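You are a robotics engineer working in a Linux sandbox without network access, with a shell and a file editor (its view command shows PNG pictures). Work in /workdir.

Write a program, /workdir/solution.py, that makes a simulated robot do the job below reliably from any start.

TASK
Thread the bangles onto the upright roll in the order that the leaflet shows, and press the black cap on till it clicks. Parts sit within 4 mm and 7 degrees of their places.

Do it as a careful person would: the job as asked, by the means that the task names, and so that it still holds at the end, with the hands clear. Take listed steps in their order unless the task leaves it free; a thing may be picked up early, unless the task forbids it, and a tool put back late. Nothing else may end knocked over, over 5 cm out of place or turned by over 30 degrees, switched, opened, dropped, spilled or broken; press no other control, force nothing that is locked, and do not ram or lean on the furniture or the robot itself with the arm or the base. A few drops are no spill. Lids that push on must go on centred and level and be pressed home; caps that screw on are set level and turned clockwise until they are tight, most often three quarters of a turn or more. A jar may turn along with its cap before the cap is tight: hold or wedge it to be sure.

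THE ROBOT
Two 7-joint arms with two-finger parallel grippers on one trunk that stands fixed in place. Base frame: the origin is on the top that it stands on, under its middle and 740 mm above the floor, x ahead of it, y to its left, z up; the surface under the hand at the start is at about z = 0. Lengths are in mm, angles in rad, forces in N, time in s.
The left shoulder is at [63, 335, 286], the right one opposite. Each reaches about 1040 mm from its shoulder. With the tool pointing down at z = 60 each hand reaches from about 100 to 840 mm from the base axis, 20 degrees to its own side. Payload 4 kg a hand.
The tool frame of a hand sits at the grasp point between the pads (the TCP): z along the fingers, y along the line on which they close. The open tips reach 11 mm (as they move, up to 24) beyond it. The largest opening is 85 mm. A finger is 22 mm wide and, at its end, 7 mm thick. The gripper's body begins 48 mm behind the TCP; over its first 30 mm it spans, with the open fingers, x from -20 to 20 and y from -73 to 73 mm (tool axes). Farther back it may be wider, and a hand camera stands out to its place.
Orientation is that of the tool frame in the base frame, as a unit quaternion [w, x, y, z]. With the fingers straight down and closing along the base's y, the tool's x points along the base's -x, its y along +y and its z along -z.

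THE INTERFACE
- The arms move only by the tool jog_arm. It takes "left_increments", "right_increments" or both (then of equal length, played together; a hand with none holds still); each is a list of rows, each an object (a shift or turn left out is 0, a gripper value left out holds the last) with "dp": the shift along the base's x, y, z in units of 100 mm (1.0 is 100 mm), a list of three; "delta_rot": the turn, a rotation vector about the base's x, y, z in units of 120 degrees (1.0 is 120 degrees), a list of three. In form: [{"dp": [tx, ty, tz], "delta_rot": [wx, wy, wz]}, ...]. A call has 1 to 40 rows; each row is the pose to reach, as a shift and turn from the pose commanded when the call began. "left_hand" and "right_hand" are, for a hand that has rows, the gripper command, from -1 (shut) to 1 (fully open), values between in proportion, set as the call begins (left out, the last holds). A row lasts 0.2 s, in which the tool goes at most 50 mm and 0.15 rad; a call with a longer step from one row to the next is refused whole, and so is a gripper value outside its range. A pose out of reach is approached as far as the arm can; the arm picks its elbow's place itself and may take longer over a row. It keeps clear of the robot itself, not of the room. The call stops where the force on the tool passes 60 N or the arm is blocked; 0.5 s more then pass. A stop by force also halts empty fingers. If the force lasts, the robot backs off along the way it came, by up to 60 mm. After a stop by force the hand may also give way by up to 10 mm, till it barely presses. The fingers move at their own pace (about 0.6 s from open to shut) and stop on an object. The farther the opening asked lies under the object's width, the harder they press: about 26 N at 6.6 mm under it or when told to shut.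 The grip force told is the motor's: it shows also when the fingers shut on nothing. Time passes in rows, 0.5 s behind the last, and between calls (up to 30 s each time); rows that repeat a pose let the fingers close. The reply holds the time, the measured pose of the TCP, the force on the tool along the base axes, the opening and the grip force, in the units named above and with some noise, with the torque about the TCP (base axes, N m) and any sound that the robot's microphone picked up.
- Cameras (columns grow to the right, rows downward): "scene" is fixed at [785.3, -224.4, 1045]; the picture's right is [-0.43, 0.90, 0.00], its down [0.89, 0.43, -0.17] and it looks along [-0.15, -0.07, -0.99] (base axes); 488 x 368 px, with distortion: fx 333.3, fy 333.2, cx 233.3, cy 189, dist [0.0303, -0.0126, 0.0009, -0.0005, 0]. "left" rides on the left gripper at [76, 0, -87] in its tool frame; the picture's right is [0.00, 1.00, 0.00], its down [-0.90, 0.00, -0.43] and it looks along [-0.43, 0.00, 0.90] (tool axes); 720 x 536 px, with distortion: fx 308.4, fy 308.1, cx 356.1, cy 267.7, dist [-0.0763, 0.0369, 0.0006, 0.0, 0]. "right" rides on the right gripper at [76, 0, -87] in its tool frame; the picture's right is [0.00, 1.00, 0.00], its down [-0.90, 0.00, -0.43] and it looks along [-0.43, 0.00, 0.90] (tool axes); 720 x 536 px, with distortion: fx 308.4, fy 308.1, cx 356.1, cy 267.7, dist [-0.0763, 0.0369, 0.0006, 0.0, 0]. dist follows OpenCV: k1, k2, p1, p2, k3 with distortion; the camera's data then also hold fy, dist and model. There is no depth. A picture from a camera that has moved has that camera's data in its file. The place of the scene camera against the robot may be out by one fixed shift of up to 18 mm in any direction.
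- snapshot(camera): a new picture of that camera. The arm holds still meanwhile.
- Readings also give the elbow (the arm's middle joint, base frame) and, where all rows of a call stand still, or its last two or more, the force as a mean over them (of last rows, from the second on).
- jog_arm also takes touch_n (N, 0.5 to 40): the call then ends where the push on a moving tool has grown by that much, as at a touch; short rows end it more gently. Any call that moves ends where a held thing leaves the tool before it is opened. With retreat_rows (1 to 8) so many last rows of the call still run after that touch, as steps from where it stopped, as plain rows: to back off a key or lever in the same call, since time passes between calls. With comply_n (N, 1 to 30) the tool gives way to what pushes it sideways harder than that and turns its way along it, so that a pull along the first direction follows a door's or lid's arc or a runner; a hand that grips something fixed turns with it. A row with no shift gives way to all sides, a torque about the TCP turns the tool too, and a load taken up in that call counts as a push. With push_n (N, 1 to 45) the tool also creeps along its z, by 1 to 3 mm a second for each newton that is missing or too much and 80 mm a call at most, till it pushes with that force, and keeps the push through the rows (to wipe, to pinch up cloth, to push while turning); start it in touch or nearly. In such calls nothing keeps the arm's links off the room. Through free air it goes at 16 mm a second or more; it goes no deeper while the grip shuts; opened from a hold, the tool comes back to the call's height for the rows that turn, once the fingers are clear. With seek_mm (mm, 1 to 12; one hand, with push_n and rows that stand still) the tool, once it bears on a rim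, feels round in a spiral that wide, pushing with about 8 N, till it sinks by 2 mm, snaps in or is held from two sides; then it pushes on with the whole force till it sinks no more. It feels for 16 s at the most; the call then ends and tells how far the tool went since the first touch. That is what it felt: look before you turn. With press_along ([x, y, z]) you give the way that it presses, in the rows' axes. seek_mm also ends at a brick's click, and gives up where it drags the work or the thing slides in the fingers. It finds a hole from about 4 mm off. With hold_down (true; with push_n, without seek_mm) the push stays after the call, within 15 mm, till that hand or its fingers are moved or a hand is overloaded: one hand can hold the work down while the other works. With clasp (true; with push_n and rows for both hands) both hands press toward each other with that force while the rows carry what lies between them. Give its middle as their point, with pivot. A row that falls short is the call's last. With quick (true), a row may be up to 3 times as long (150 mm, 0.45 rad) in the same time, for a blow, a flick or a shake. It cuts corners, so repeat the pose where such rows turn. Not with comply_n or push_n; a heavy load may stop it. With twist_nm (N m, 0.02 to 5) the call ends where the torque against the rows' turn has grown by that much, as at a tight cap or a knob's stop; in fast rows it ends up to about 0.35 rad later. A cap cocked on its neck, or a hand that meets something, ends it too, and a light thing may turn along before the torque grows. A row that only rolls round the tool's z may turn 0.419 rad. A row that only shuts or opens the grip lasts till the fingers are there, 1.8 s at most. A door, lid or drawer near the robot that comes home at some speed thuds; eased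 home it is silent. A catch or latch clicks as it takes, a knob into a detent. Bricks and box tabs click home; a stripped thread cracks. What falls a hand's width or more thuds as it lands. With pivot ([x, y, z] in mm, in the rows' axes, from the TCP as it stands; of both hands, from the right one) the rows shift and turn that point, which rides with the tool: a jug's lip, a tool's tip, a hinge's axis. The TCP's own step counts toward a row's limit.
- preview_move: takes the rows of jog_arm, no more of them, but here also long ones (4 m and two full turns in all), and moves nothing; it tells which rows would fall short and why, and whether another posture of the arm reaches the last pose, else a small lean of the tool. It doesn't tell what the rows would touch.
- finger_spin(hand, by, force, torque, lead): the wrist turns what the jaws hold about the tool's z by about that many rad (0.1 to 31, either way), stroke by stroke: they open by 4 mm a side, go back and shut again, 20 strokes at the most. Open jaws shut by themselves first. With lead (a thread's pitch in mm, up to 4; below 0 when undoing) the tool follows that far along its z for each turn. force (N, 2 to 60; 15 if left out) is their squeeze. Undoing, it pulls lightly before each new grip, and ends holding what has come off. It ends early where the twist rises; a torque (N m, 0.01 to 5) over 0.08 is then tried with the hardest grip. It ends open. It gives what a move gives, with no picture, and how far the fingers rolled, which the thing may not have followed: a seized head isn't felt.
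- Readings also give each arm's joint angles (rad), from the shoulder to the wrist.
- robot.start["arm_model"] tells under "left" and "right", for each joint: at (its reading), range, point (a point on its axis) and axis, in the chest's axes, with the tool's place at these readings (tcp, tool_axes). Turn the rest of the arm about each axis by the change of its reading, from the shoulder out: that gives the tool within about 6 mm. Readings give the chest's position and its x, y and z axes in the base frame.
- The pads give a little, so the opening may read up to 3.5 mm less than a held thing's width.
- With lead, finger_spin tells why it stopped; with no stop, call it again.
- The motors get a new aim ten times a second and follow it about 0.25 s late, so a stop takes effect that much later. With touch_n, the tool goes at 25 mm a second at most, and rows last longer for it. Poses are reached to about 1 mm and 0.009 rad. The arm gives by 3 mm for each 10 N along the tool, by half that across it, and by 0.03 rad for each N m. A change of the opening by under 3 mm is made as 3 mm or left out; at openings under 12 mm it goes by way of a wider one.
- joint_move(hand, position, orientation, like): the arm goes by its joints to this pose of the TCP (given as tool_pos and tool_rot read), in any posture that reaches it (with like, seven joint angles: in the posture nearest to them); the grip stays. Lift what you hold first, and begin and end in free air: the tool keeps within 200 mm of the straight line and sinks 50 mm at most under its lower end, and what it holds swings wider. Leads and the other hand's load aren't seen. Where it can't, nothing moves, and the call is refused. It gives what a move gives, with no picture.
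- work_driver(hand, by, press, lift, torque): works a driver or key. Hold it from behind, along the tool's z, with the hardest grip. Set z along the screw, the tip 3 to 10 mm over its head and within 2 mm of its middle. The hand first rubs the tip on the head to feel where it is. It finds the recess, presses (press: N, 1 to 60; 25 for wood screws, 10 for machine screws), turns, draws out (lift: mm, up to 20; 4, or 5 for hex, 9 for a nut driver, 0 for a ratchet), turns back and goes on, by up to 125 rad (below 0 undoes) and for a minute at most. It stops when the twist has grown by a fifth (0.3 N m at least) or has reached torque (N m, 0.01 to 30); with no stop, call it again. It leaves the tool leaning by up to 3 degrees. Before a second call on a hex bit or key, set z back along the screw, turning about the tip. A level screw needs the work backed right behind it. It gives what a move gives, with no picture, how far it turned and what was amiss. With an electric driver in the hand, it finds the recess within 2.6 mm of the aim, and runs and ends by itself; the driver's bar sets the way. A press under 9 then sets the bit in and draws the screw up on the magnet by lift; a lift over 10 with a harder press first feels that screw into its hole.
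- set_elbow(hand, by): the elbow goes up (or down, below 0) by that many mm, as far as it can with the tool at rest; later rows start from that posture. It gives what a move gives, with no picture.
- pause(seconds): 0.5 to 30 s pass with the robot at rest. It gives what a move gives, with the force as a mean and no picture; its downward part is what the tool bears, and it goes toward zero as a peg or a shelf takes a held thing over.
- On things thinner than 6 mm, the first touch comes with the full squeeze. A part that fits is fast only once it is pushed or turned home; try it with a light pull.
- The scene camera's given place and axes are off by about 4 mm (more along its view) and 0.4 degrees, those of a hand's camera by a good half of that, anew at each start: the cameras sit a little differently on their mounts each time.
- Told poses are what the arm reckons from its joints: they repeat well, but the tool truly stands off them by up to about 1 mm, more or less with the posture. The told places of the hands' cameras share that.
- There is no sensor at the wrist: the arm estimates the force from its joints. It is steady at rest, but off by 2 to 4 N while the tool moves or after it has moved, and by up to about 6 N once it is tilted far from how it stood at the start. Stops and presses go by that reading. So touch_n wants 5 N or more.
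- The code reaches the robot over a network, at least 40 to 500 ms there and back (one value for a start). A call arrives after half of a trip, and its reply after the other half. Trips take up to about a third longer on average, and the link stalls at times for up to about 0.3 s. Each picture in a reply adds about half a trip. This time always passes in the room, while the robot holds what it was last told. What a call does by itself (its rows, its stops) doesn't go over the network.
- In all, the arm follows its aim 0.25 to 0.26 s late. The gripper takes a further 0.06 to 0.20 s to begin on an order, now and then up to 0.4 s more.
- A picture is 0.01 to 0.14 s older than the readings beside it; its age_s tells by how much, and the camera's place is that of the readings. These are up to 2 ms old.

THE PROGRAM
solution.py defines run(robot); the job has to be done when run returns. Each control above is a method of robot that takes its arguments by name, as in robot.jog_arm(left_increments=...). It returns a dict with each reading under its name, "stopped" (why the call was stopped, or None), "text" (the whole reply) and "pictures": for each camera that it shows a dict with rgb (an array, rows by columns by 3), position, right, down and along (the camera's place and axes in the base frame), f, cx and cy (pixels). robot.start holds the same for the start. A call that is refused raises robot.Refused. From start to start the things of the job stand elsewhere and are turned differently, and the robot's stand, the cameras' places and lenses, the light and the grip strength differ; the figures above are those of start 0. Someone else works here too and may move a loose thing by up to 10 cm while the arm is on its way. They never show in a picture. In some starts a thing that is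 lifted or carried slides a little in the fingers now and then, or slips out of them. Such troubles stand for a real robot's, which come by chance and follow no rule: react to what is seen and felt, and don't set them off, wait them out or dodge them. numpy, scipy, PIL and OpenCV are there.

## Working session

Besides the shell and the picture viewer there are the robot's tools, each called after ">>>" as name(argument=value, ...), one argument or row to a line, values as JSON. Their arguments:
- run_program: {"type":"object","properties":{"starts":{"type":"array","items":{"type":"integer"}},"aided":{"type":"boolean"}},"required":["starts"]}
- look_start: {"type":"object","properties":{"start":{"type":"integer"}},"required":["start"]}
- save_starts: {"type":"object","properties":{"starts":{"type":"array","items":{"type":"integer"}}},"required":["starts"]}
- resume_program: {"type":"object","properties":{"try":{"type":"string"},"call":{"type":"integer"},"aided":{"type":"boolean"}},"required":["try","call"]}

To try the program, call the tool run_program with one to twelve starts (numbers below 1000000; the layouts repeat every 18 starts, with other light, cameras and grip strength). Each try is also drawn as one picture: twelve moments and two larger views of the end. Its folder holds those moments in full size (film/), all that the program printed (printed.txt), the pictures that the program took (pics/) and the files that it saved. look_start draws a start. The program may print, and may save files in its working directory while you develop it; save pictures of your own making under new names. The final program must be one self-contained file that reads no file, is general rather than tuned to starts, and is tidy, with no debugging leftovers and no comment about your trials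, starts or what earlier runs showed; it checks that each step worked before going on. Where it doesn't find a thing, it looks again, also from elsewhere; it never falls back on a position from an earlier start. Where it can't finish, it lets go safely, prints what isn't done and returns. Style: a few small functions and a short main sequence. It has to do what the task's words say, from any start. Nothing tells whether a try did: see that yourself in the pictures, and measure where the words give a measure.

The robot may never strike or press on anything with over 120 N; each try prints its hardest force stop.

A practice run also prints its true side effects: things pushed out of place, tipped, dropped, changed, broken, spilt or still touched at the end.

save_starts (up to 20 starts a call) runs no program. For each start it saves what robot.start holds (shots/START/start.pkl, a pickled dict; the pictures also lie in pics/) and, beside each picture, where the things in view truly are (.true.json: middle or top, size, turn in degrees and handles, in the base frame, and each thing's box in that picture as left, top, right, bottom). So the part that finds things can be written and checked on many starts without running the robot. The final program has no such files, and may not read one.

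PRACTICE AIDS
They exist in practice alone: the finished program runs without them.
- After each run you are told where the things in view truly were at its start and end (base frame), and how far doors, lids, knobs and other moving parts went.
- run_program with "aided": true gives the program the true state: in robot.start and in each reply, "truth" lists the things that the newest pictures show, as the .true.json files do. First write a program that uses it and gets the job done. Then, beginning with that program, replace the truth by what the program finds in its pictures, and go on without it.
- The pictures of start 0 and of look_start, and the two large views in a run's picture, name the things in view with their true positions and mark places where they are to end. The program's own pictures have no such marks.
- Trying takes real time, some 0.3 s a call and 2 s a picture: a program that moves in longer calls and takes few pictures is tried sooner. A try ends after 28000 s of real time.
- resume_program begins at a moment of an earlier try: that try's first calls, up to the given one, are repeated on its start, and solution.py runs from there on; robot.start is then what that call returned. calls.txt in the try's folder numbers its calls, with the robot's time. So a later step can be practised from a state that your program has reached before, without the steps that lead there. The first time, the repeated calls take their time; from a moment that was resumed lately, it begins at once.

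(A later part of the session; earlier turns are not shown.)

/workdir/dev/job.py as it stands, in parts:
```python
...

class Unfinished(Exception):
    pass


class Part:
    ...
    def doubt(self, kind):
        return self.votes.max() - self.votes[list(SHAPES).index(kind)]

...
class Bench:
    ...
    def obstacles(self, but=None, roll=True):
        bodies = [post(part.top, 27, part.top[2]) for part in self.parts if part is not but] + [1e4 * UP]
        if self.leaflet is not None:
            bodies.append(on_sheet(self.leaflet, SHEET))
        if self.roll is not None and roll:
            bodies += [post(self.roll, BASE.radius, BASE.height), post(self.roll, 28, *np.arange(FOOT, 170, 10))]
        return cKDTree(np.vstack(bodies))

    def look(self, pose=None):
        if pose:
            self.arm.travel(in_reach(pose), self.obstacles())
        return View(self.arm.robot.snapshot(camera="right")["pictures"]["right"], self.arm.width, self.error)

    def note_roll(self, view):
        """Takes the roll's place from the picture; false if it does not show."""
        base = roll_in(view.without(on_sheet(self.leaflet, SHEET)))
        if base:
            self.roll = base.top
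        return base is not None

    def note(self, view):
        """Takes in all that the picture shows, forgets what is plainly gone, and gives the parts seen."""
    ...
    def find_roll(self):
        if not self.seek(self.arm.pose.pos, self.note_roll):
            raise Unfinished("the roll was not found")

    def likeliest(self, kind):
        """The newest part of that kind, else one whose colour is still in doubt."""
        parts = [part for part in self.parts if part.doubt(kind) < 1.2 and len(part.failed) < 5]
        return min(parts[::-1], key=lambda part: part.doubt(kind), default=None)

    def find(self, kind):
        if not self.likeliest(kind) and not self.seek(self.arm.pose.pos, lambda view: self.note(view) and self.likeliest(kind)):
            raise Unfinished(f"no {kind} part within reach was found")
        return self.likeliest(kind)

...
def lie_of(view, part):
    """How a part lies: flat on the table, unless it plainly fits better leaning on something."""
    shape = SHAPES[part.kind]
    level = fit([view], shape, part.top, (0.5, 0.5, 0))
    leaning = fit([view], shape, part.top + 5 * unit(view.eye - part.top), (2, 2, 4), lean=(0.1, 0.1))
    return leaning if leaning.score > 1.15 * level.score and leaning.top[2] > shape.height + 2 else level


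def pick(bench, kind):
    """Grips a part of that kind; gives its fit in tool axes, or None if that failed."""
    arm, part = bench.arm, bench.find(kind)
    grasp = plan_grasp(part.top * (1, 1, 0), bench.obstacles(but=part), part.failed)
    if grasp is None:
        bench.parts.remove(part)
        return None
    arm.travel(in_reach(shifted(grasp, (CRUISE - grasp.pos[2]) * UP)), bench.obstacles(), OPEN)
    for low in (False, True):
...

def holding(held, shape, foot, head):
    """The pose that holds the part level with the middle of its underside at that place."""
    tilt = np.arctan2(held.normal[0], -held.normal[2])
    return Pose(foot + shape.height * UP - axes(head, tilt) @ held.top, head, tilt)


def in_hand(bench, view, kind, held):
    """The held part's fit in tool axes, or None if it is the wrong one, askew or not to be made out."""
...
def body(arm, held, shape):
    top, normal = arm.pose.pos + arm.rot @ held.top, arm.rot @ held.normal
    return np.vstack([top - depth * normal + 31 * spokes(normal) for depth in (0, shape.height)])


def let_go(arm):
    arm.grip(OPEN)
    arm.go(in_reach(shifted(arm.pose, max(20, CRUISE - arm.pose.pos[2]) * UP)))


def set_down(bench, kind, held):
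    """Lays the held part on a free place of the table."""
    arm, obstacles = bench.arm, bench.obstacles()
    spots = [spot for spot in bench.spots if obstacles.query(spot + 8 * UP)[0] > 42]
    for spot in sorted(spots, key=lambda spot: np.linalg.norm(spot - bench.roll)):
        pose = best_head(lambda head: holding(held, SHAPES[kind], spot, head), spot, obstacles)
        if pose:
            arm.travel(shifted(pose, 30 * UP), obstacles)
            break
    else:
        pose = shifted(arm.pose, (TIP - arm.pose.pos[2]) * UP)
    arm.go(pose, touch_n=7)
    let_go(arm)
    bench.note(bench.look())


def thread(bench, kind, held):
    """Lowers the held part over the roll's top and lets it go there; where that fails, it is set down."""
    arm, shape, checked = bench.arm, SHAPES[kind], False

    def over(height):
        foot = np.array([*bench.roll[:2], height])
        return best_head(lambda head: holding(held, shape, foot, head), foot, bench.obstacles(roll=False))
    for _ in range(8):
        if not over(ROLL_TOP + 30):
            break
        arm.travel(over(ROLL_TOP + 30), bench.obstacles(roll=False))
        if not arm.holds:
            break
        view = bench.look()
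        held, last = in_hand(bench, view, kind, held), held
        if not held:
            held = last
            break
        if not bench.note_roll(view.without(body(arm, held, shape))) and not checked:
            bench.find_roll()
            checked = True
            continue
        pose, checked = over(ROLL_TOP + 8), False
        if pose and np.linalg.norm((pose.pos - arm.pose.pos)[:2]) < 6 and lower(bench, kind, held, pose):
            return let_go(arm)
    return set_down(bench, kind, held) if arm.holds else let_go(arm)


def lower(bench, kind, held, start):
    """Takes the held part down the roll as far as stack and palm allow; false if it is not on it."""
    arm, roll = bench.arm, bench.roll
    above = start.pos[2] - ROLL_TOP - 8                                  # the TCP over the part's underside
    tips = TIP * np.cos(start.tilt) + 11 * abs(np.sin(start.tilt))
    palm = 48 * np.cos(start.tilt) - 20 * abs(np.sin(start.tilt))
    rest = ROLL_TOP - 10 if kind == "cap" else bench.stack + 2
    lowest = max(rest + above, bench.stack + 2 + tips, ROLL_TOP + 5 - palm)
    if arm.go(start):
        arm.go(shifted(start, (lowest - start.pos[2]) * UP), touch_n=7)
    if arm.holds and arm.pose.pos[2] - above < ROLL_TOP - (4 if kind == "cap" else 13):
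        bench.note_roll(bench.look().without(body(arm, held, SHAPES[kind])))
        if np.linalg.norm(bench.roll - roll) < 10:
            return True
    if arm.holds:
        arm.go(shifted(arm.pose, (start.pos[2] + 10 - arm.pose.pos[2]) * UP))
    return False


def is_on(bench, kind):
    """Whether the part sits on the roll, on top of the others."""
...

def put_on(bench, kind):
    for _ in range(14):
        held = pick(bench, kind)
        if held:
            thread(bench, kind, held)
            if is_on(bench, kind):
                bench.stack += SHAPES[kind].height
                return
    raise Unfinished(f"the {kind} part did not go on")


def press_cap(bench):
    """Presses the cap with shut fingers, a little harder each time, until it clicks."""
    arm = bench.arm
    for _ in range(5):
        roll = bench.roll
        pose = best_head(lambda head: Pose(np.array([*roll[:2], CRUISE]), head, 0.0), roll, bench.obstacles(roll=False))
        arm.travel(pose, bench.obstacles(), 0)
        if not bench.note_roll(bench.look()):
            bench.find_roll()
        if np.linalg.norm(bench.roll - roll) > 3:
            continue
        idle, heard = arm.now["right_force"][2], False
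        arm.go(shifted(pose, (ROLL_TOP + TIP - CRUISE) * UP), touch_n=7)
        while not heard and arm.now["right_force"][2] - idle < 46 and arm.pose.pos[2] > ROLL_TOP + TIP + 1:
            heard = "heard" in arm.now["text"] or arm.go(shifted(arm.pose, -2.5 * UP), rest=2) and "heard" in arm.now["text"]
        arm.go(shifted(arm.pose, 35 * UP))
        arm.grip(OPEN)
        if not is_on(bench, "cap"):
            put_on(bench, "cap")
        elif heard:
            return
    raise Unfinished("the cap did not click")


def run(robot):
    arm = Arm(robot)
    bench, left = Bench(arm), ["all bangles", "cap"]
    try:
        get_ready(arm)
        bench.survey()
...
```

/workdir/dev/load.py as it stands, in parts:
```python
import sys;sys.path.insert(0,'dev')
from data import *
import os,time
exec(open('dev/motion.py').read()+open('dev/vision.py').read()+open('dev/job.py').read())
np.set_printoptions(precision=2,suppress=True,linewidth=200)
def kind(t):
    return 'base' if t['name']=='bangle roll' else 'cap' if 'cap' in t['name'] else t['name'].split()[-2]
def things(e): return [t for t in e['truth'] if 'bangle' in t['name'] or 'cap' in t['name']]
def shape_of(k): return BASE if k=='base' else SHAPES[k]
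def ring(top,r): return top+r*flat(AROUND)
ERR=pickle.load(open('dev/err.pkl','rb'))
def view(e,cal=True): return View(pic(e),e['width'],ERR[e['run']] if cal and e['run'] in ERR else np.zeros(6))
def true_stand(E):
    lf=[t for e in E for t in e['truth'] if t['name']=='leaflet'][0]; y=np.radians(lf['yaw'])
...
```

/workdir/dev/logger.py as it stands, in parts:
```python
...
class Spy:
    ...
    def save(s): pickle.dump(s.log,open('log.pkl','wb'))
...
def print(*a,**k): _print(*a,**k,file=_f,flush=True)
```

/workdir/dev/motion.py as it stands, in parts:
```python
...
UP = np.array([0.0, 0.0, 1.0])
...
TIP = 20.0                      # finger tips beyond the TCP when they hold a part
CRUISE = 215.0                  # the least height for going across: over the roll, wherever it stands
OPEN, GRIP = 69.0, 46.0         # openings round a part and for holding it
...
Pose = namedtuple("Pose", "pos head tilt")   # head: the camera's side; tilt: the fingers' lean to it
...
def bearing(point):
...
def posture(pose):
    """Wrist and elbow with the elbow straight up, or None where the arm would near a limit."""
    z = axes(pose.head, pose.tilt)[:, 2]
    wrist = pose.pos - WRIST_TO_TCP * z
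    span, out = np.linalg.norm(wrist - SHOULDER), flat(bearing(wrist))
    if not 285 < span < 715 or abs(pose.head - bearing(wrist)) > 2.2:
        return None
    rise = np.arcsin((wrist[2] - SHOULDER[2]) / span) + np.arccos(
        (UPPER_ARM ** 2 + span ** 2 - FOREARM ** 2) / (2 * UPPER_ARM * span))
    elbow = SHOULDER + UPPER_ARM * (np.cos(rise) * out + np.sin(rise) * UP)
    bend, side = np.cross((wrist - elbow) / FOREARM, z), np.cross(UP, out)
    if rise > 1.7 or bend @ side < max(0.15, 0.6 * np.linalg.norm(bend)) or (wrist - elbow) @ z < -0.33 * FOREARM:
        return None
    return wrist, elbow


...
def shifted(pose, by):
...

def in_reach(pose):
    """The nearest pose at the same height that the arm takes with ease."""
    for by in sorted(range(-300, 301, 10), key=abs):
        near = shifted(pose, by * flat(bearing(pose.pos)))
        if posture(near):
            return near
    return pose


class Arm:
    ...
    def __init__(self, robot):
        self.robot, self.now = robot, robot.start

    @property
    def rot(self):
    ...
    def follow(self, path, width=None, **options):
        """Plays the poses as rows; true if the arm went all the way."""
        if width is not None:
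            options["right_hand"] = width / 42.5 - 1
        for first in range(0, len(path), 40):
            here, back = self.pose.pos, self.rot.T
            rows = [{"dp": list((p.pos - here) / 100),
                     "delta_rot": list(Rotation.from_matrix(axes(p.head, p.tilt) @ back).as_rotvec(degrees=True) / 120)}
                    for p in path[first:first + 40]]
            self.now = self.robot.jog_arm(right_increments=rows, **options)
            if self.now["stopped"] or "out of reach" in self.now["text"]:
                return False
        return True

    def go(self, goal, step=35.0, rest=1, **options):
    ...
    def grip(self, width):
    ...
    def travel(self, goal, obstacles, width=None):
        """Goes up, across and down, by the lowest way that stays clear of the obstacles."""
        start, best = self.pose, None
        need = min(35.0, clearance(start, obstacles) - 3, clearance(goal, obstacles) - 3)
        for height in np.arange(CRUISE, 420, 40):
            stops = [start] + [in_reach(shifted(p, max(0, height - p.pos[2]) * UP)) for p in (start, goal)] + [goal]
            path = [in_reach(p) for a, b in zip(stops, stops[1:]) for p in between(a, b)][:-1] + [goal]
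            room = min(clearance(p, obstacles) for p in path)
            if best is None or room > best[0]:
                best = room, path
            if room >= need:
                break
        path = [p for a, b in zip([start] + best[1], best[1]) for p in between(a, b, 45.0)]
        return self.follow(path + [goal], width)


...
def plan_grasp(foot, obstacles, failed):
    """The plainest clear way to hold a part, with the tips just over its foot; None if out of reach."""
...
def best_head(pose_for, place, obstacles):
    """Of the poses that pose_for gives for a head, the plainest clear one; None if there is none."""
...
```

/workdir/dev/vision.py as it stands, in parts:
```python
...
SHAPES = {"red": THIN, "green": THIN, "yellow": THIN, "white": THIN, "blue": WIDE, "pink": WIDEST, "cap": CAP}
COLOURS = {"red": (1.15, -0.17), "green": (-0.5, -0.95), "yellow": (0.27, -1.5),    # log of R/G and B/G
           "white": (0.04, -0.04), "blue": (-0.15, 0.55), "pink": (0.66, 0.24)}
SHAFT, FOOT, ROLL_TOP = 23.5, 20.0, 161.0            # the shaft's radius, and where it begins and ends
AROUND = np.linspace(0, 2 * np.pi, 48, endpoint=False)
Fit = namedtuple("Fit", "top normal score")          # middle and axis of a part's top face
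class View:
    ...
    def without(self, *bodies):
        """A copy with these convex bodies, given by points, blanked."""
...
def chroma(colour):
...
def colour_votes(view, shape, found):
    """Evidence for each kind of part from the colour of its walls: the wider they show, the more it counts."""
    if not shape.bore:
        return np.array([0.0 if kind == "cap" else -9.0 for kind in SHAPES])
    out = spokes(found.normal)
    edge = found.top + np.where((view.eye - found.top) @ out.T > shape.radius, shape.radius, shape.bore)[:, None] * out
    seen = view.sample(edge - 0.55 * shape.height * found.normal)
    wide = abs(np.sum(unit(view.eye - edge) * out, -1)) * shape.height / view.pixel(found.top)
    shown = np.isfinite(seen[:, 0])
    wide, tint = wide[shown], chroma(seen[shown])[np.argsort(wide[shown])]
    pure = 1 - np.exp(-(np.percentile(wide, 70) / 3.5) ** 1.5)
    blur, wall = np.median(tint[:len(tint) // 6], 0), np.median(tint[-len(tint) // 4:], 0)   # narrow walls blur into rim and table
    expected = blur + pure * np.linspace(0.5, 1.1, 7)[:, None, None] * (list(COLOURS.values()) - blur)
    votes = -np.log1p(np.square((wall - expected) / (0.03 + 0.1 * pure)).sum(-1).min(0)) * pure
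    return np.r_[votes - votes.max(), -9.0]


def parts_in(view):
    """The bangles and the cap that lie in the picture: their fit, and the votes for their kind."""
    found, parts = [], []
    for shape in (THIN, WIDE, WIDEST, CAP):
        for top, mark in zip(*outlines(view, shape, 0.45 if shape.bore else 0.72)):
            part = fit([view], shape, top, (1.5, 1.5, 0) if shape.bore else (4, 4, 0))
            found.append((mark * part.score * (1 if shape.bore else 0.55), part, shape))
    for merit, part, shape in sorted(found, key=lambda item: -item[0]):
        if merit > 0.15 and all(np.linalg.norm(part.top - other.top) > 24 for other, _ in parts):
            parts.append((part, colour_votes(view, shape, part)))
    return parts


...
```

```bash
cd /workdir; cat dev/t_col.py; cat dev/t_survey.py; ls -la /tmp/col.pkl; cat dev/e4.py
```

```text
exec(open('dev/load.py').read())
D=[]
for run in RUNS:
    E=entries(run); lf=on_sheet(true_stand(E),SHEET)
    for e in [e for e in E if e['tag'].split()[0] in('survey',)]+[e for e in E if e['tag'].split()[0] in('high','low','stack')][::2]:
        T=things(e); v=view(e).without(lf,*[post(t['centre'],31,20,170) for t in T if kind(t)=='base'])
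        for t in T:
            k=kind(t)
            if k in('base','cap') or t['centre'][2]>12: continue
            s=SHAPES[k]; top=np.r_[t['centre'][:2],s.height]
            if np.isfinite(v.sample(ring(top,31))[:,0]).mean()<.7 or unit(v.eye-top)[2]<.65: continue
            f=fit([v],s,top,(1,1,0)); out=spokes(UP)
            edge=f.top+np.where((v.eye-f.top)@out.T>28,28,25)[:,None]*out
            D.append(dict(run=run,tag=e['tag'].split()[0],k=k,id=tuple(t['centre']),seen=v.sample(edge-.55*s.height*UP),near=(v.eye-f.top)@out.T>28,
              wide=abs(np.sum(unit(v.eye-edge)*out,-1))*s.height/v.pixel(f.top),table=np.nanmedian(v.sample(ring(top*[1,1,0],40)),0)))
pickle.dump(D,open('/tmp/col.pkl','wb')); print(len(D))
exec(open('dev/load.py').read())
ORDER='blue red green yellow white red pink red white yellow green red blue cap'.split()
for run in RUNS[int(sys.argv[1])::2]:
    E=entries(run); S=[e for e in E if e['tag']=='survey']; b=Bench(None); it=iter(S); b.look=lambda pose: view(next(it),False); t0=time.time(); b.survey(); t1=time.time()-t0
    T={tuple(t['centre']):t for e in S for t in things(e) if kind(t)!='base'}.values(); bad=[]
    for p in b.parts:
        t=min(T,key=lambda t:np.linalg.norm((t['centre']-p.top)[:2])); d=np.linalg.norm((t['centre']-p.top)[:2]); m=-np.sort(p.votes-p.votes.max())[-2]
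        if d>15 or kind(t)!=p.kind or m<.5: bad.append((p.kind,kind(t) if d<15 else 'FP',len(p.sightings),round(float(m),1),round(float(p.doubt(kind(t))),1)))
    D=[];Z=[]
    for e in E:
        if e['tag'].startswith('low'):
            v=View(pic(e),e['width'],b.error); k=e['tag'].split()[1]; t=min([t for t in things(e) if kind(t)==k],key=lambda t:np.linalg.norm(np.array(t['centre'])-e['pos']),default=None)
            if t is None: continue
            top=np.r_[t['centre'][:2],SHAPES[k].height]
            if np.linalg.norm((top-e['pos'])[:2])<40: D.append(((fit([v],SHAPES[k],top,(2,2,0)).top-top)@rot(e))[:2])
    L=[View(pic(e),e['width'],b.error) for e in E if e['tag']=='leaflet']; st,_=refine_leaflet(L,b.leaflet,4)
    print(run,len(b.parts),len(T),bad,[(o,r) for o,i in zip(ORDER,ICONS[1:]) for r in [read_step(L,st,i)] if r!=o],round(t1))
-rw-r--r-- 1 agent agent 973705 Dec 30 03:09 /tmp/col.pkl
ORDER='blue red green yellow white red pink red white yellow green red blue cap'.split()
def cloud(T,skip=None):
    P=[]; a=np.linspace(0,2*np.pi,40,endpoint=False)
    for t in T:
        c=np.array([*t['centre'][:2],0])
        if t['name']=='leaflet':
            u=flat(np.radians(t['yaw']));n=np.array([u[1],-u[0],0]);w=-n*np.sin(.52)+UP*np.cos(.52)
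            P+=[c+96*n+i*u+j*w for i in np.linspace(-210,210,29) for j in np.linspace(0,305,21)]
        elif t['name']=='bangle roll':
            P+=[*(c+62*flat(a)+20*UP)]+[p for z in range(20,170,10) for p in c+27*flat(a)+z*UP]
        elif t is not skip and t['centre'][2]<25: P+=[*(c+27*flat(a)+t['foot_top_z'][1]*UP)]
    return cKDTree(np.array(P))
def run(robot):
    R=Spy(robot); A=Arm(R)
    def snap(tag,cam='right'):
        R.tag=tag; R.snapshot(camera=cam); return R.truth
    LF=[t for t in R.truth if t['name']=='leaflet'][:1]
    def world(): return [t for t in snap('w','scene') if 'bangle' in t['name'] or 'cap' in t['name']]+LF
    def near(T,name,p): 
        c=[t for t in T if t['name']==name]
        return min(c,key=lambda t:np.linalg.norm(np.array(t['centre'])-p)) if c else None
    try:
        get_ready(A); T=world(); ob=cloud(T)
        for x,y,hd,tl in [(500,-370,0,0),(400,-250,40,-5),(560,-200,60,15),(720,-380,0,25),(640,-520,-60,15),(520,-400,-90,0)]:
            A.travel(in_reach(Pose(np.array([x,y,330.]),np.radians(hd),np.radians(tl))),ob); snap('survey')
        lf=near(T,'leaflet',0); u=flat(np.radians(lf['yaw'])); n=np.array([u[1],-u[0],0]); c=np.array([*lf['centre'][:2],0])
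        for s,o,z in [(0,150,300),(-100,95,250),(100,95,250)]:
            A.travel(in_reach(Pose(c+s*u+o*n+z*UP,np.radians(lf['yaw']-90),-.5)),ob); snap('leaflet')
        stack=20; k=0; tries=0
        while k<14 and tries<19:
            tries+=1; col=ORDER[k]
            roll=np.array(near(T,'bangle roll',0)['centre'])
            b=[t for t in T if col in t['name'] and t['centre'][2]<25][0]; p=np.array(b['centre']); ob=cloud(T,b)
            g,room=plan_grasp(p,ob); print('====',k,col,p,'turn',np.degrees(g.head-bearing(p)).round(),'tilt',np.degrees(g.tilt).round(),'room',round(room,1))
            A.travel(in_reach(shifted(g,170*UP)),ob,68); t=near(snap('high '+col),b['name'],p); print('high',t and t['centre'])
            A.travel(shifted(g,40*UP),ob); t=near(snap('low '+col),b['name'],p); print('low',t and t['centre'])
            if t is None or np.linalg.norm(t['centre']-p)>2:
                print('MOVED'); A.travel(Pose(np.array([400,-250,330.]),.5,0),ob); T=world(); continue
            A.go(g,touch_n=6); A.grip(46); t=near(snap('grip '+col),b['name'],p); off=A.rot.T@(np.array([p[0],p[1],0])-A.pose.pos)
            def inhand(tag):
                t=near(snap(tag+' '+col),b['name'],A.pose.pos); 
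                if t: print(tag,'in hand',A.rot.T@(np.array(t['centre'])-A.pose.pos),'tilt',t['tilt'],'w',A.width, t['centre'])
                return t
            inhand0=A.rot.T@(p-A.pose.pos); print('grip in hand',inhand0)
            A.go(shifted(g,40*UP))
            hd=bearing(roll); top=Pose(np.array([roll[0],roll[1],161])-axes(hd,g.tilt)@off,hd,g.tilt)
            A.travel(shifted(top,45*UP),ob); A.go(shifted(top,15*UP)); t=inhand('over')
            r2=near(R.truth,'bangle roll',0); print('roll',r2['centre'])
            if A.width<50:
                print('DROPPED'); A.travel(Pose(np.array([400,-250,330.]),.5,0),ob,68); T=world(); print([(t['name'],t['centre'],t['tilt']) for t in T if col in t['name']]); snap('after drop'); continue
            d=np.array(r2['centre'])-np.array(t['centre']); d[2]=0
            if np.linalg.norm(d)>2: print('SHIFT',d); top=shifted(top,d); A.go(shifted(top,15*UP)); inhand('over2')
            if col=='cap':
                A.go(shifted(top,-12*UP),touch_n=8); A.grip(72); A.go(shifted(top,60*UP)); snap('cap on')
                P=Pose(np.array([*r2['centre'][:2],205.]),hd,0.); A.go(P,width=0,rest=3); A.go(shifted(P,-30*UP),touch_n=6)
                for i in range(8):
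                    A.go(shifted(A.pose,-3*UP),rest=2)
                    if 'heard' in A.now['text'] or A.now['right_force'][2]>50: break
                A.go(shifted(P,20*UP)); A.grip(85)
            else:
                A.go(shifted(top,max(-66,stack+3-161)*UP),touch_n=6); inhand('down'); A.grip(70); A.go(shifted(top,45*UP))
            A.go(shifted(top,60*UP+70*flat(hd))); snap('stack %d'%k)
            T.remove(b); stack+=b['size'][2]; k+=1
    finally: R.save()
```

```bash
cd /workdir; cat > /tmp/c1.py <<'E'
import pickle,numpy as np
np.set_printoptions(precision=2,suppress=True,linewidth=200)
D=pickle.load(open('/tmp/col.pkl','rb'))
ch=lambda c:c[...,[0,2]]-c[...,[1]]
K=['red','green','yellow','white','blue','pink']
R=[]
for d in D:
    s=np.isfinite(d['seen'][:,0]); w=d['wide'][s]; t=ch(d['seen'][s])[np.argsort(w)]
    R.append((K.index(d['k']),np.percentile(w,80),*np.median(t[-len(t)//4:],0),*ch(d['table'])))
R=np.array(R); np.save('/tmp/R.npy',R)
B=[0,1,1.5,2,2.5,3,4,5,7,10,40]
for i,k in enumerate(K):
    print(k)
    for a,b in zip(B,B[1:]):
        m=(R[:,0]==i)&(R[:,1]>=a)&(R[:,1]<b)
        if m.sum()>2: print('  ',a,b,m.sum(),R[m,2:4].mean(0),R[m,2:4].std(0))
print(R[:,4:].mean(0),R[:,4:].std(0))
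E
python3 /tmp/c1.py
```

```text
red
   0 1 9 [ 0.18 -0.32] [0.09 0.11]
   1 1.5 17 [ 0.19 -0.33] [0.08 0.11]
   1.5 2 33 [ 0.32 -0.45] [0.09 0.07]
   2 2.5 31 [ 0.41 -0.45] [0.13 0.08]
   2.5 3 26 [ 0.5  -0.45] [0.15 0.09]
   3 4 54 [ 0.69 -0.4 ] [0.19 0.07]
   4 5 32 [ 0.91 -0.31] [0.15 0.06]
   5 7 14 [ 1.03 -0.21] [0.16 0.05]
   7 10 34 [ 1.05 -0.19] [0.13 0.03]
green
   0 1 9 [ 0.09 -0.32] [0.06 0.13]
   1 1.5 5 [ 0.08 -0.43] [0.03 0.07]
   1.5 2 15 [ 0.05 -0.5 ] [0.04 0.14]
   2 2.5 11 [ 0.05 -0.6 ] [0.04 0.16]
   2.5 3 31 [-0.01 -0.63] [0.07 0.11]
   3 4 20 [-0.11 -0.73] [0.08 0.12]
   4 5 13 [-0.27 -0.83] [0.05 0.07]
   5 7 5 [-0.31 -0.7 ] [0.04 0.04]
yellow
   0 1 5 [ 0.09 -0.27] [0.03 0.11]
   1 1.5 19 [ 0.17 -0.41] [0.07 0.15]
   1.5 2 16 [ 0.17 -0.5 ] [0.05 0.08]
   2 2.5 14 [ 0.24 -0.65] [0.05 0.14]
   2.5 3 17 [ 0.23 -0.73] [0.05 0.16]
   3 4 27 [ 0.25 -0.87] [0.04 0.22]
   4 5 13 [ 0.28 -1.16] [0.02 0.08]
   5 7 11 [ 0.28 -1.2 ] [0.04 0.28]
   7 10 16 [ 0.27 -1.35] [0.03 0.19]
   10 40 3 [ 0.3  -1.33] [0.03 0.24]
white
   1 1.5 4 [ 0.09 -0.24] [0.03 0.05]
   1.5 2 17 [ 0.11 -0.23] [0.04 0.05]
   2 2.5 18 [ 0.11 -0.22] [0.03 0.03]
   2.5 3 36 [ 0.11 -0.2 ] [0.03 0.04]
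   3 4 20 [ 0.09 -0.13] [0.03 0.05]
   4 5 10 [ 0.06 -0.08] [0.03 0.03]
   5 7 3 [ 0.08 -0.05] [0.03 0.03]
blue
   1 1.5 4 [ 0.11 -0.18] [0.06 0.1 ]
   2 2.5 7 [ 0.1  -0.16] [0.03 0.04]
   2.5 3 13 [ 0.09 -0.01] [0.04 0.07]
   3 4 19 [0.07 0.14] [0.06 0.13]
   4 5 38 [0.03 0.3 ] [0.05 0.11]
   5 7 25 [-0.07  0.43] [0.09 0.11]
   7 10 14 [-0.15  0.5 ] [0.1  0.07]
   10 40 6 [-0.09  0.46] [0.09 0.13]
pink
   4 5 4 [ 0.43 -0.04] [0.06 0.05]
   5 7 23 [0.55 0.09] [0.09 0.08]
   7 10 17 [0.6  0.15] [0.06 0.04]
   10 40 10 [0.62 0.18] [0.06 0.05]
[ 0.08 -0.14] [0.03 0.02]
```

```bash
cd /workdir; cat > /tmp/c2.py <<'E'
import numpy as np
np.set_printoptions(precision=2,suppress=True,linewidth=200)
R=np.load('/tmp/R.npy'); K=['red','green','yellow','white','blue','pink']
C=np.array([(1.1,-.2),(-.4,-.9),(.28,-1.35),(.05,-.06),(-.13,.5),(.62,.18)])
def votes(r,o=(.14,-.38),sc=3.8,e=2.,s0=.06,s1=.08):
    pure=1-np.exp(-(r[1]/sc)**e)
    p=np.minimum(pure*np.linspace(.6,1.5,7),1.15)
    ex=o+p[:,None,None]*(C-o)
    v=-np.log1p(np.square((r[2:4]-ex)/(s0+s1*pure)).sum(-1).min(0))*pure
    return v-v.max()
for kw in [{},dict(o=(.14,-.33)),dict(o=(.14,-.42)),dict(sc=3.3),dict(s0=.1),dict(s0=.04)]:
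    V=np.array([votes(r,**kw) for r in R]); y=R[:,0].astype(int); d=-V[np.arange(len(y)),y]; m=-np.sort(V,1)[:,-2]
    print(kw,'wrong',(d>0).sum(),'worst',np.sort(d)[-5:],'margin by w',[round(np.percentile(np.where(d>0,-d,m)[(R[:,1]>a)&(R[:,1]<b)],5),2) for a,b in((1,2),(2,3),(3,4),(4,6),(6,50))])
E
python3 /tmp/c2.py
```

```text
{} wrong 116 worst [0.41 0.43 0.44 0.5  0.67] margin by w [np.float64(-0.26), np.float64(-0.18), np.float64(0.09), np.float64(0.37), np.float64(1.67)]
{'o': (0.14, -0.33)} wrong 114 worst [0.36 0.42 0.46 0.47 0.72] margin by w [np.float64(-0.25), np.float64(-0.24), np.float64(0.19), np.float64(0.53), np.float64(1.66)]
{'o': (0.14, -0.42)} wrong 118 worst [0.5  0.52 0.54 0.6  0.63] margin by w [np.float64(-0.27), np.float64(-0.21), np.float64(0.04), np.float64(0.25), np.float64(1.73)]
{'sc': 3.3} wrong 101 worst [0.56 0.58 0.6  0.64 0.8 ] margin by w [np.float64(-0.36), np.float64(-0.2), np.float64(0.13), np.float64(0.62), np.float64(1.73)]
{'s0': 0.1} wrong 116 worst [0.3  0.31 0.32 0.36 0.51] margin by w [np.float64(-0.18), np.float64(-0.13), np.float64(0.05), np.float64(0.24), np.float64(1.37)]
{'s0': 0.04} wrong 116 worst [0.49 0.5  0.53 0.65 0.77] margin by w [np.float64(-0.31), np.float64(-0.23), np.float64(0.12), np.float64(0.49), np.float64(1.85)]
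```

```bash
cd /workdir; python3 - <<'E'
s=open('dev/vision.py').read()
a=s.index("    shown = np.isfinite(seen[:, 0])"); b=s.index("def parts_in")
s=s[:a]+'''    widest = [k for k in np.argsort(-wide) if np.isfinite(seen[k, 0])][:10]
    if not widest:
        return np.zeros(len(SHAPES))
    pure = 1 - np.exp(-(wide[widest[-1]] / 3.5) ** 2)
    shares = np.minimum(pure * np.linspace(0.6, 1.5, 7), 1.15)[:, None, None]
    expected = RIM + shares * (list(COLOURS.values()) - RIM)
    votes = -pure * np.log1p(np.square((np.median(chroma(seen[widest]), 0) - expected) / (0.06 + 0.08 * pure)).sum(-1).min(0))
    return np.r_[votes - votes.max(), -9.0]


'''+s[b:]
a=s.index("COLOURS = "); b=s.index("SHAFT, FOOT")
s=s[:a]+'''COLOURS = {"red": (1.1, -0.2), "green": (-0.4, -0.9), "yellow": (0.28, -1.35),      # log of R/G and B/G
           "white": (0.05, -0.06), "blue": (-0.13, 0.5), "pink": (0.62, 0.18)}
RIM = np.array([0.14, -0.36])                        # the golden rim's tint, into which a narrow wall blurs
'''+s[b:]
open('dev/vision.py','w').write(s)
E
export OMP_NUM_THREADS=1; python3 dev/t_survey.py 0 > /tmp/s0 2>&1 & python3 dev/t_survey.py 1 > /tmp/s1 2>&1; wait; cat /tmp/s0 /tmp/s1
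```

```text
runs/006_start10 14 14 [('white', 'white', 4, 0.4, 0.0)] [('white', None)] 11
runs/007_start1 14 14 [('white', 'white', 4, 0.2, 0.0), ('white', 'white', 4, 0.3, 0.0), ('green', 'green', 3, 0.4, 0.0)] [('white', None)] 9
runs/007_start6 14 14 [('white', 'yellow', 6, 0.3, 0.3), ('blue', 'white', 5, 0.2, 0.2), ('pink', 'red', 6, 0.2, 0.2), ('white', 'white', 2, 0.0, 0.0)] [('white', None)] 9
runs/007_start25 14 14 [('white', 'white', 5, 0.3, 0.0), ('white', 'red', 4, 0.3, 0.4)] [('red', None), ('white', None)] 10
runs/007_start106 14 14 [('yellow', 'green', 4, 0.7, 0.7), ('white', 'white', 3, 0.4, 0.0), ('white', 'white', 2, 0.1, 0.0)] [('white', None)] 10
runs/006_start13 14 14 [('white', 'white', 4, 0.5, 0.0)] [('white', None)] 10
runs/007_start3 14 14 [('red', 'red', 6, 0.3, 0.0), ('yellow', 'red', 6, 0.3, 0.3)] [('white', None)] 9
runs/007_start14 14 14 [] [('white', None)] 11
runs/007_start44 14 14 [('green', 'green', 3, 0.3, 0.0), ('white', 'white', 3, 0.3, 0.0)] [('white', None)] 9
```

```bash
cd /workdir; python3 - <<'E'
s=open('dev/motion.py').read()
s=s.replace("abs(pose.head - bearing(wrist)) > 2.2:","abs(pose.head - bearing(wrist)) > 2.2 or abs(pose.head) > 3:")
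s=s.replace("self.robot, self.now = robot, robot.start\n","self.robot, self.now, self.clicked = robot, robot.start, False\n")
s=s.replace('''            if self.now["stopped"] or''','''            self.clicked |= "snap" in self.now["text"]
            if self.now["stopped"] or''')
s=s.replace('''def in_reach(pose):''','''def at_height(pose, z):
    return shifted(pose, (z - pose.pos[2]) * UP)


def in_reach(pose):''')
s=s.replace("in_reach(shifted(p, max(0, height - p.pos[2]) * UP))","in_reach(at_height(p, max(height, p.pos[2])))")
open('dev/motion.py','w').write(s)

s=open('dev/job.py').read()
a=s.index("def pick("); b=s.index("def holding(")
s=s[:a]+'''def close_in(bench, part, kind):
    """Brings the open fingers round a part, looking again from high and from low; gives how it lies, or None."""
    arm, grasp = bench.arm, bench.grasp_for(part)
    if not grasp or not arm.travel(in_reach(at_height(grasp, CRUISE)), bench.obstacles(), OPEN):
        return None
    grasp = part in bench.note(bench.look()) and part.doubt(kind) < DOUBT and bench.grasp_for(part)
    if not grasp or not arm.go(in_reach(at_height(grasp, CRUISE)), rest=0) or not arm.go(shifted(grasp, 40 * UP), touch_n=12):
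        return None
    view, planned = bench.look(), part.top * (1, 1, 0)
    if part not in bench.note(view) or part.kind != kind:
        return None
    lie = lie_of(view, part)
    grasp = shifted(grasp, lie.top - SHAPES[kind].height * lie.normal - planned)
    arm.go(at_height(grasp, arm.pose.pos[2]), rest=0)
    arm.go(grasp, touch_n=7)
    return lie if arm.pose.pos[2] < grasp.pos[2] + 3 else None


def pick(bench, kind):
    """Grips a part of that kind; gives its fit in tool axes, or None if that failed."""
    arm, part = bench.arm, bench.find(kind)
    lie = close_in(bench, part, kind)
    if lie:
        arm.grip(GRIP)
        if arm.holds:
            bench.parts.remove(part)
            return Fit(arm.rot.T @ (lie.top - arm.pose.pos), arm.rot.T @ lie.normal, lie.score)
    part.failed.append(arm.pose.head)
    let_go(arm)


'''+s[b:]
s=s.replace('''    def likeliest(self, kind):''','''    def grasp_for(self, part):
        return plan_grasp(part.top * (1, 1, 0), self.obstacles(but=part), part.failed)

    def likeliest(self, kind):''')
s=s.replace("part.doubt(kind) < 1.2 and len","part.doubt(kind) < DOUBT and len")
s=s.replace('''

class Unfinished''','''DOUBT = 1.2                     # so much evidence against a kind rules it out


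class Unfinished''')
s=s.replace("in_reach(shifted(arm.pose, max(20, CRUISE - arm.pose.pos[2]) * UP))","in_reach(at_height(arm.pose, max(CRUISE, arm.pose.pos[2] + 20)))")
s=s.replace("pose = shifted(arm.pose, (TIP - arm.pose.pos[2]) * UP)","pose = at_height(arm.pose, TIP)")
s=s.replace("arm.go(shifted(start, (lowest - start.pos[2]) * UP), touch_n=7)","arm.go(at_height(start, lowest), touch_n=7)")
s=s.replace("arm.go(shifted(arm.pose, (start.pos[2] + 10 - arm.pose.pos[2]) * UP))","arm.go(at_height(arm.pose, start.pos[2] + 10))")
s=s.replace("ROLL_TOP + 5 - palm","ROLL_TOP + 4 - palm")
a=s.index("def thread("); b=s.index("def lower(")
s=s[:a]+'''def thread(bench, kind, held):
    """Lines the held part up over the roll, lowers it and lets it go; it is kept in hand where that fails."""
    arm, shape, sought = bench.arm, SHAPES[kind], False

    def over(height):
        foot = np.array([*bench.roll[:2], height])
        return best_head(lambda head: holding(held, shape, foot, head), foot, bench.obstacles(roll=False))
    for _ in range(8):
        pose = over(ROLL_TOP + 30)
        if not pose or not arm.travel(pose, bench.obstacles(roll=False)) or not arm.holds:
            return
        view = bench.look()
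        held = in_hand(bench, view, kind, held)
        if not held:
            return
        sought = not bench.note_roll(view.without(body(arm, held, shape))) and not sought
        pose = over(ROLL_TOP + 8)
        if sought:
            bench.find_roll()
        elif pose and np.linalg.norm((pose.pos - arm.pose.pos)[:2]) < 6 and lower(bench, kind, held, pose):
            return let_go(arm)


'''+s[b:]
a=s.index("def put_on("); 
s=s[:a]+'''def put_on(bench, kind):
    for _ in range(14):
        held = pick(bench, kind)
        if not held:
            continue
        try:
            thread(bench, kind, held)
        finally:
            if bench.arm.holds:
                set_down(bench, kind, held)
        if is_on(bench, kind):
            bench.stack += SHAPES[kind].height
            return
    raise Unfinished(f"the {kind} part did not go on")


def press_cap(bench):
    """Presses the cap's middle with shut fingers, a little harder each time, until it clicks."""
    arm = bench.arm
    for _ in range(6):
        roll = bench.roll
        pose = best_head(lambda head: Pose(np.array([*roll[:2], CRUISE]), head, 0.0), roll, bench.obstacles(roll=False))
        arm.travel(pose, bench.obstacles(), 0)
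        if not bench.note_roll(bench.look()):
            bench.find_roll()
        if np.linalg.norm(bench.roll - roll) > 3:
            continue
        idle = arm.now["right_force"][2]
        arm.go(at_height(pose, ROLL_TOP + TIP), touch_n=7)
        while not arm.clicked and arm.now["right_force"][2] - idle < 46 and arm.pose.pos[2] > ROLL_TOP + TIP + 1:
            arm.go(shifted(arm.pose, -2.5 * UP), rest=2)
        arm.go(pose)
        arm.grip(OPEN)
        if not is_on(bench, "cap"):
            put_on(bench, "cap")
        elif arm.clicked:
            return
    raise Unfinished("the cap did not click")


'''+s[s.index("def run(robot)"):]
open('dev/job.py','w').write(s)
E
cat > dev/logger.py <<'E'


# ---- dev only
import pickle, sys, functools, time as _time
np.set_printoptions(precision=1, suppress=True, linewidth=220)
_print=print; _f=open('dev.txt','w')
def dprint(*a,**k): _print(*a,**k,file=_f,flush=True)
def print(*a,**k): _print(*a,**k); dprint(*a,**k)
class Spy:
    def __init__(s,robot):
        s.r=robot; s.start=robot.start; s.Refused=robot.Refused; s.log=[]; s.n=0; s.pics=0; s.now=robot.start; s.truth=robot.start.get('truth')
    def __getattr__(s,name):
        def call(**kw):
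            r=getattr(s.r,name)(**kw); s.n+=1
            if name=='snapshot':
                f=sys._getframe(2); tag=[]
                while f and len(tag)<3:
                    if f.f_code.co_name not in('w','<listcomp>'): tag.append(f.f_code.co_name)
                    f=f.f_back
                s.truth=r.get('truth'); s.pics+=1
                s.log.append(dict(n=s.n,tag=' '.join(tag),cam=kw['camera'],truth=s.truth,pos=s.now['right_tool_pos'],quat=s.now['right_tool_rot'],width=s.now['right_width'],kind=STATE.get('kind'),error=STATE['bench'].error if 'bench' in STATE else None))
                dprint(f"  #{s.n} PIC {s.pics}",*tag)
            elif 'time' in r:
                s.now=r
                x=[l[:130] for l in r['text'].split('\n') if not l.startswith(('left_','right_','chest','time','right joints allow','left joints allow'))]
                dprint(f"  #{s.n} {name[:5]} t{r['time']}",np.array(r['right_tool_pos']),'F',np.array(r['right_force']),'w',r['right_width'],*(['!!']+x if x else []))
            return r
        return call
    def save(s): pickle.dump(s.log,open('log.pkl','wb'))
STATE={}
def _short(x):
    if isinstance(x,Fit): return f"Fit({x.top} n{100*x.normal} s{x.score:.2f})"
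    if isinstance(x,Pose): return f"Pose({x.pos} h{np.degrees(x.head):.0f} t{np.degrees(x.tilt):.0f})"
    if isinstance(x,Part): return f"{x.kind}{x.top[:2].round()}m{-np.sort(x.votes-x.votes.max())[-2]:.1f}"
    if isinstance(x,list): return '['+' '.join(map(_short,x))+']'
    if isinstance(x,(View,Bench,Arm)): return ''
    return str(x)
def _truth(name,near):
    T=[t for t in STATE['R'].truth or [] if name in t['name']]
    if T:
        t=min(T,key=lambda t:np.linalg.norm(np.array(t['centre'])-near)); return np.array(t['centre']),t['tilt']
def _trace(f,extra=None):
    @functools.wraps(f)
    def w(*a,**k):
        if isinstance(a[0],Bench): STATE['bench']=a[0]
        if f.__name__=='put_on': STATE['kind']=a[1]; dprint('=====',a[1])
        r=f(*a,**k); x=''
        if extra and STATE['R'].truth:
            try: x=extra(r,*a)
            except Exception as e: x=repr(e)
        dprint(f.__name__,'->',_short(r),x if x is not None else '')
        return r
    return w
def _x_roll(r,b,*a):
    t=_truth('bangle roll',b.roll); return f"roll {b.roll[:2]} err {(b.roll-t[0])[:2]}" if t else f"roll {b.roll[:2]} (not in truth)"
def _x_hand(r,b,v,k,h):
    c,tilt=_truth(k,b.arm.pose.pos); c=b.arm.rot.T@(c-b.arm.pose.pos); return f"true mid {c} tilt {tilt}"+(f" err {r.top-r.normal*(7 if k=='cap' else SHAPES[k].height/2)-c}" if r else '')
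def _x_lie(r,v,p):
    c,tilt=_truth('cap' if p.kind=='cap' else 'bangle',p.top); return f"err {(r.top-c)[:2]} z {c[2]} tilt {tilt}"
for _n,_x in dict(find_leaflet=None,read_leaflet=None,lie_of=_x_lie,pick=None,in_hand=_x_hand,set_down=None,lower=None,stack_top=None,is_on=None,put_on=None,press_cap=None).items():
    if _n in globals(): globals()[_n]=_trace(globals()[_n],_x)
for _n,_x in dict(note=None,note_roll=_x_roll,find=None,grasp_for=None,find_roll=None,calibrate=lambda r,b:b.error).items():
    if hasattr(Bench,_n): setattr(Bench,_n,_trace(getattr(Bench,_n),_x))
_run=run
def run(robot):
    R=STATE['R']=Spy(robot)
    try: _run(R)
    except Exception:
        import traceback; print(traceback.format_exc()[-900:])
    finally: R.save()
E
cat > build.sh <<'E'
#!/bin/sh
# build.sh dev|final
cd /workdir
if [ "$1" = dev ]; then cat dev/motion.py dev/vision.py dev/job.py dev/logger.py > solution.py; else cat dev/motion.py dev/vision.py dev/job.py > solution.py; fi
python3 -m py_compile solution.py && wc -l solution.py
E
chmod +x build.sh; ./build.sh dev; sed -n '/^def set_down/,/^def thread/p' dev/job.py
```

```text
840 solution.py
def set_down(bench, kind, held):
    """Lays the held part on a free place of the table."""
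    arm, obstacles = bench.arm, bench.obstacles()
    spots = [spot for spot in bench.spots if obstacles.query(spot + 8 * UP)[0] > 42]
    for spot in sorted(spots, key=lambda spot: np.linalg.norm(spot - bench.roll)):
        pose = best_head(lambda head: holding(held, SHAPES[kind], spot, head), spot, obstacles)
        if pose:
            arm.travel(shifted(pose, 30 * UP), obstacles)
            break
    else:
        pose = at_height(arm.pose, TIP)
    arm.go(pose, touch_n=7)
    let_go(arm)
    bench.note(bench.look())


def thread(bench, kind, held):
```

>>> run_program(
  starts=[0],
  aided=true,
)

```text
start 0: the program ran to its end; ended at 573 s after 313 calls; force stops 0; side effects: none; picture: runs/008_start0/film.png
truly, at the start (base frame, mm): bangle roll middle [580.0, -407.0, 81.0], turned 135.0 degrees; wide blue bangle middle [505.0, -180.0, 7.0], turned -62.0 degrees; red bangle middle [684.0, -543.0, 4.0], turned 17.0 degrees; green bangle middle [860.0, -442.0, 4.0], turned -58.0 degrees; yellow bangle middle [427.0, -467.0, 4.0], turned 18.0 degrees; white bangle middle [771.0, -373.0, 4.0], turned 26.0 degrees; red bangle middle [732.0, -468.0, 4.0], turned -35.0 degrees; wide pink bangle middle [436.0, -285.0, 10.0], turned -55.0 degrees; red bangle middle [675.0, -719.0, 4.0], turned 5.0 degrees; white bangle middle [363.0, -376.0, 4.0], turned 173.0 degrees; yellow bangle middle [751.0, -634.0, 4.0], turned -157.0 degrees; green bangle middle [666.0, -319.0, 4.0], turned 141.0 degrees; red bangle middle [557.0, -104.0, 4.0], turned -177.0 degrees; wide blue bangle middle [631.0, -613.0, 7.0], turned -42.0 degrees; black roll cap middle [539.0, -563.0, 7.0], turned -155.0 degrees; leaflet middle [372.0, -642.0, 133.0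], turned 134.0 degrees
truly, at the end (base frame, mm): bangle roll middle [580.0, -407.0, 81.0], turned 135.0 degrees; wide blue bangle middle [581.0, -408.0, 140.0], turned -88.0 degrees; red bangle middle [581.0, -407.0, 69.0], turned 25.0 degrees; green bangle middle [580.0, -408.0, 46.0], turned -62.0 degrees; yellow bangle middle [579.0, -407.0, 113.0], turned 29.0 degrees; white bangle middle [580.0, -407.0, 105.0], turned 22.0 degrees; red bangle middle [580.0, -408.0, 38.0], turned -34.0 degrees; wide pink bangle middle [581.0, -407.0, 83.0], turned -69.0 degrees; white bangle middle [579.0, -407.0, 62.0], turned 172.0 degrees; yellow bangle middle [580.0, -408.0, 54.0], turned -140.0 degrees; green bangle middle [580.0, -408.0, 121.0], turned 132.0 degrees; red bangle middle [581.0, -408.0, 97.0], turned 151.0 degrees; black roll cap middle [580.0, -407.0, 158.0], turned -137.0 degrees; leaflet middle [372.0, -642.0, 133.0], turned 134.0 degrees
truly, parts that move: air knob turns from 0 (shut) to 90 (open) degrees: 0 at the start, 0 to 0 on the way, 0 at the end
Not done: no cap part within reach was found. Still to go on: nothing, but the cap is not pressed home.
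```

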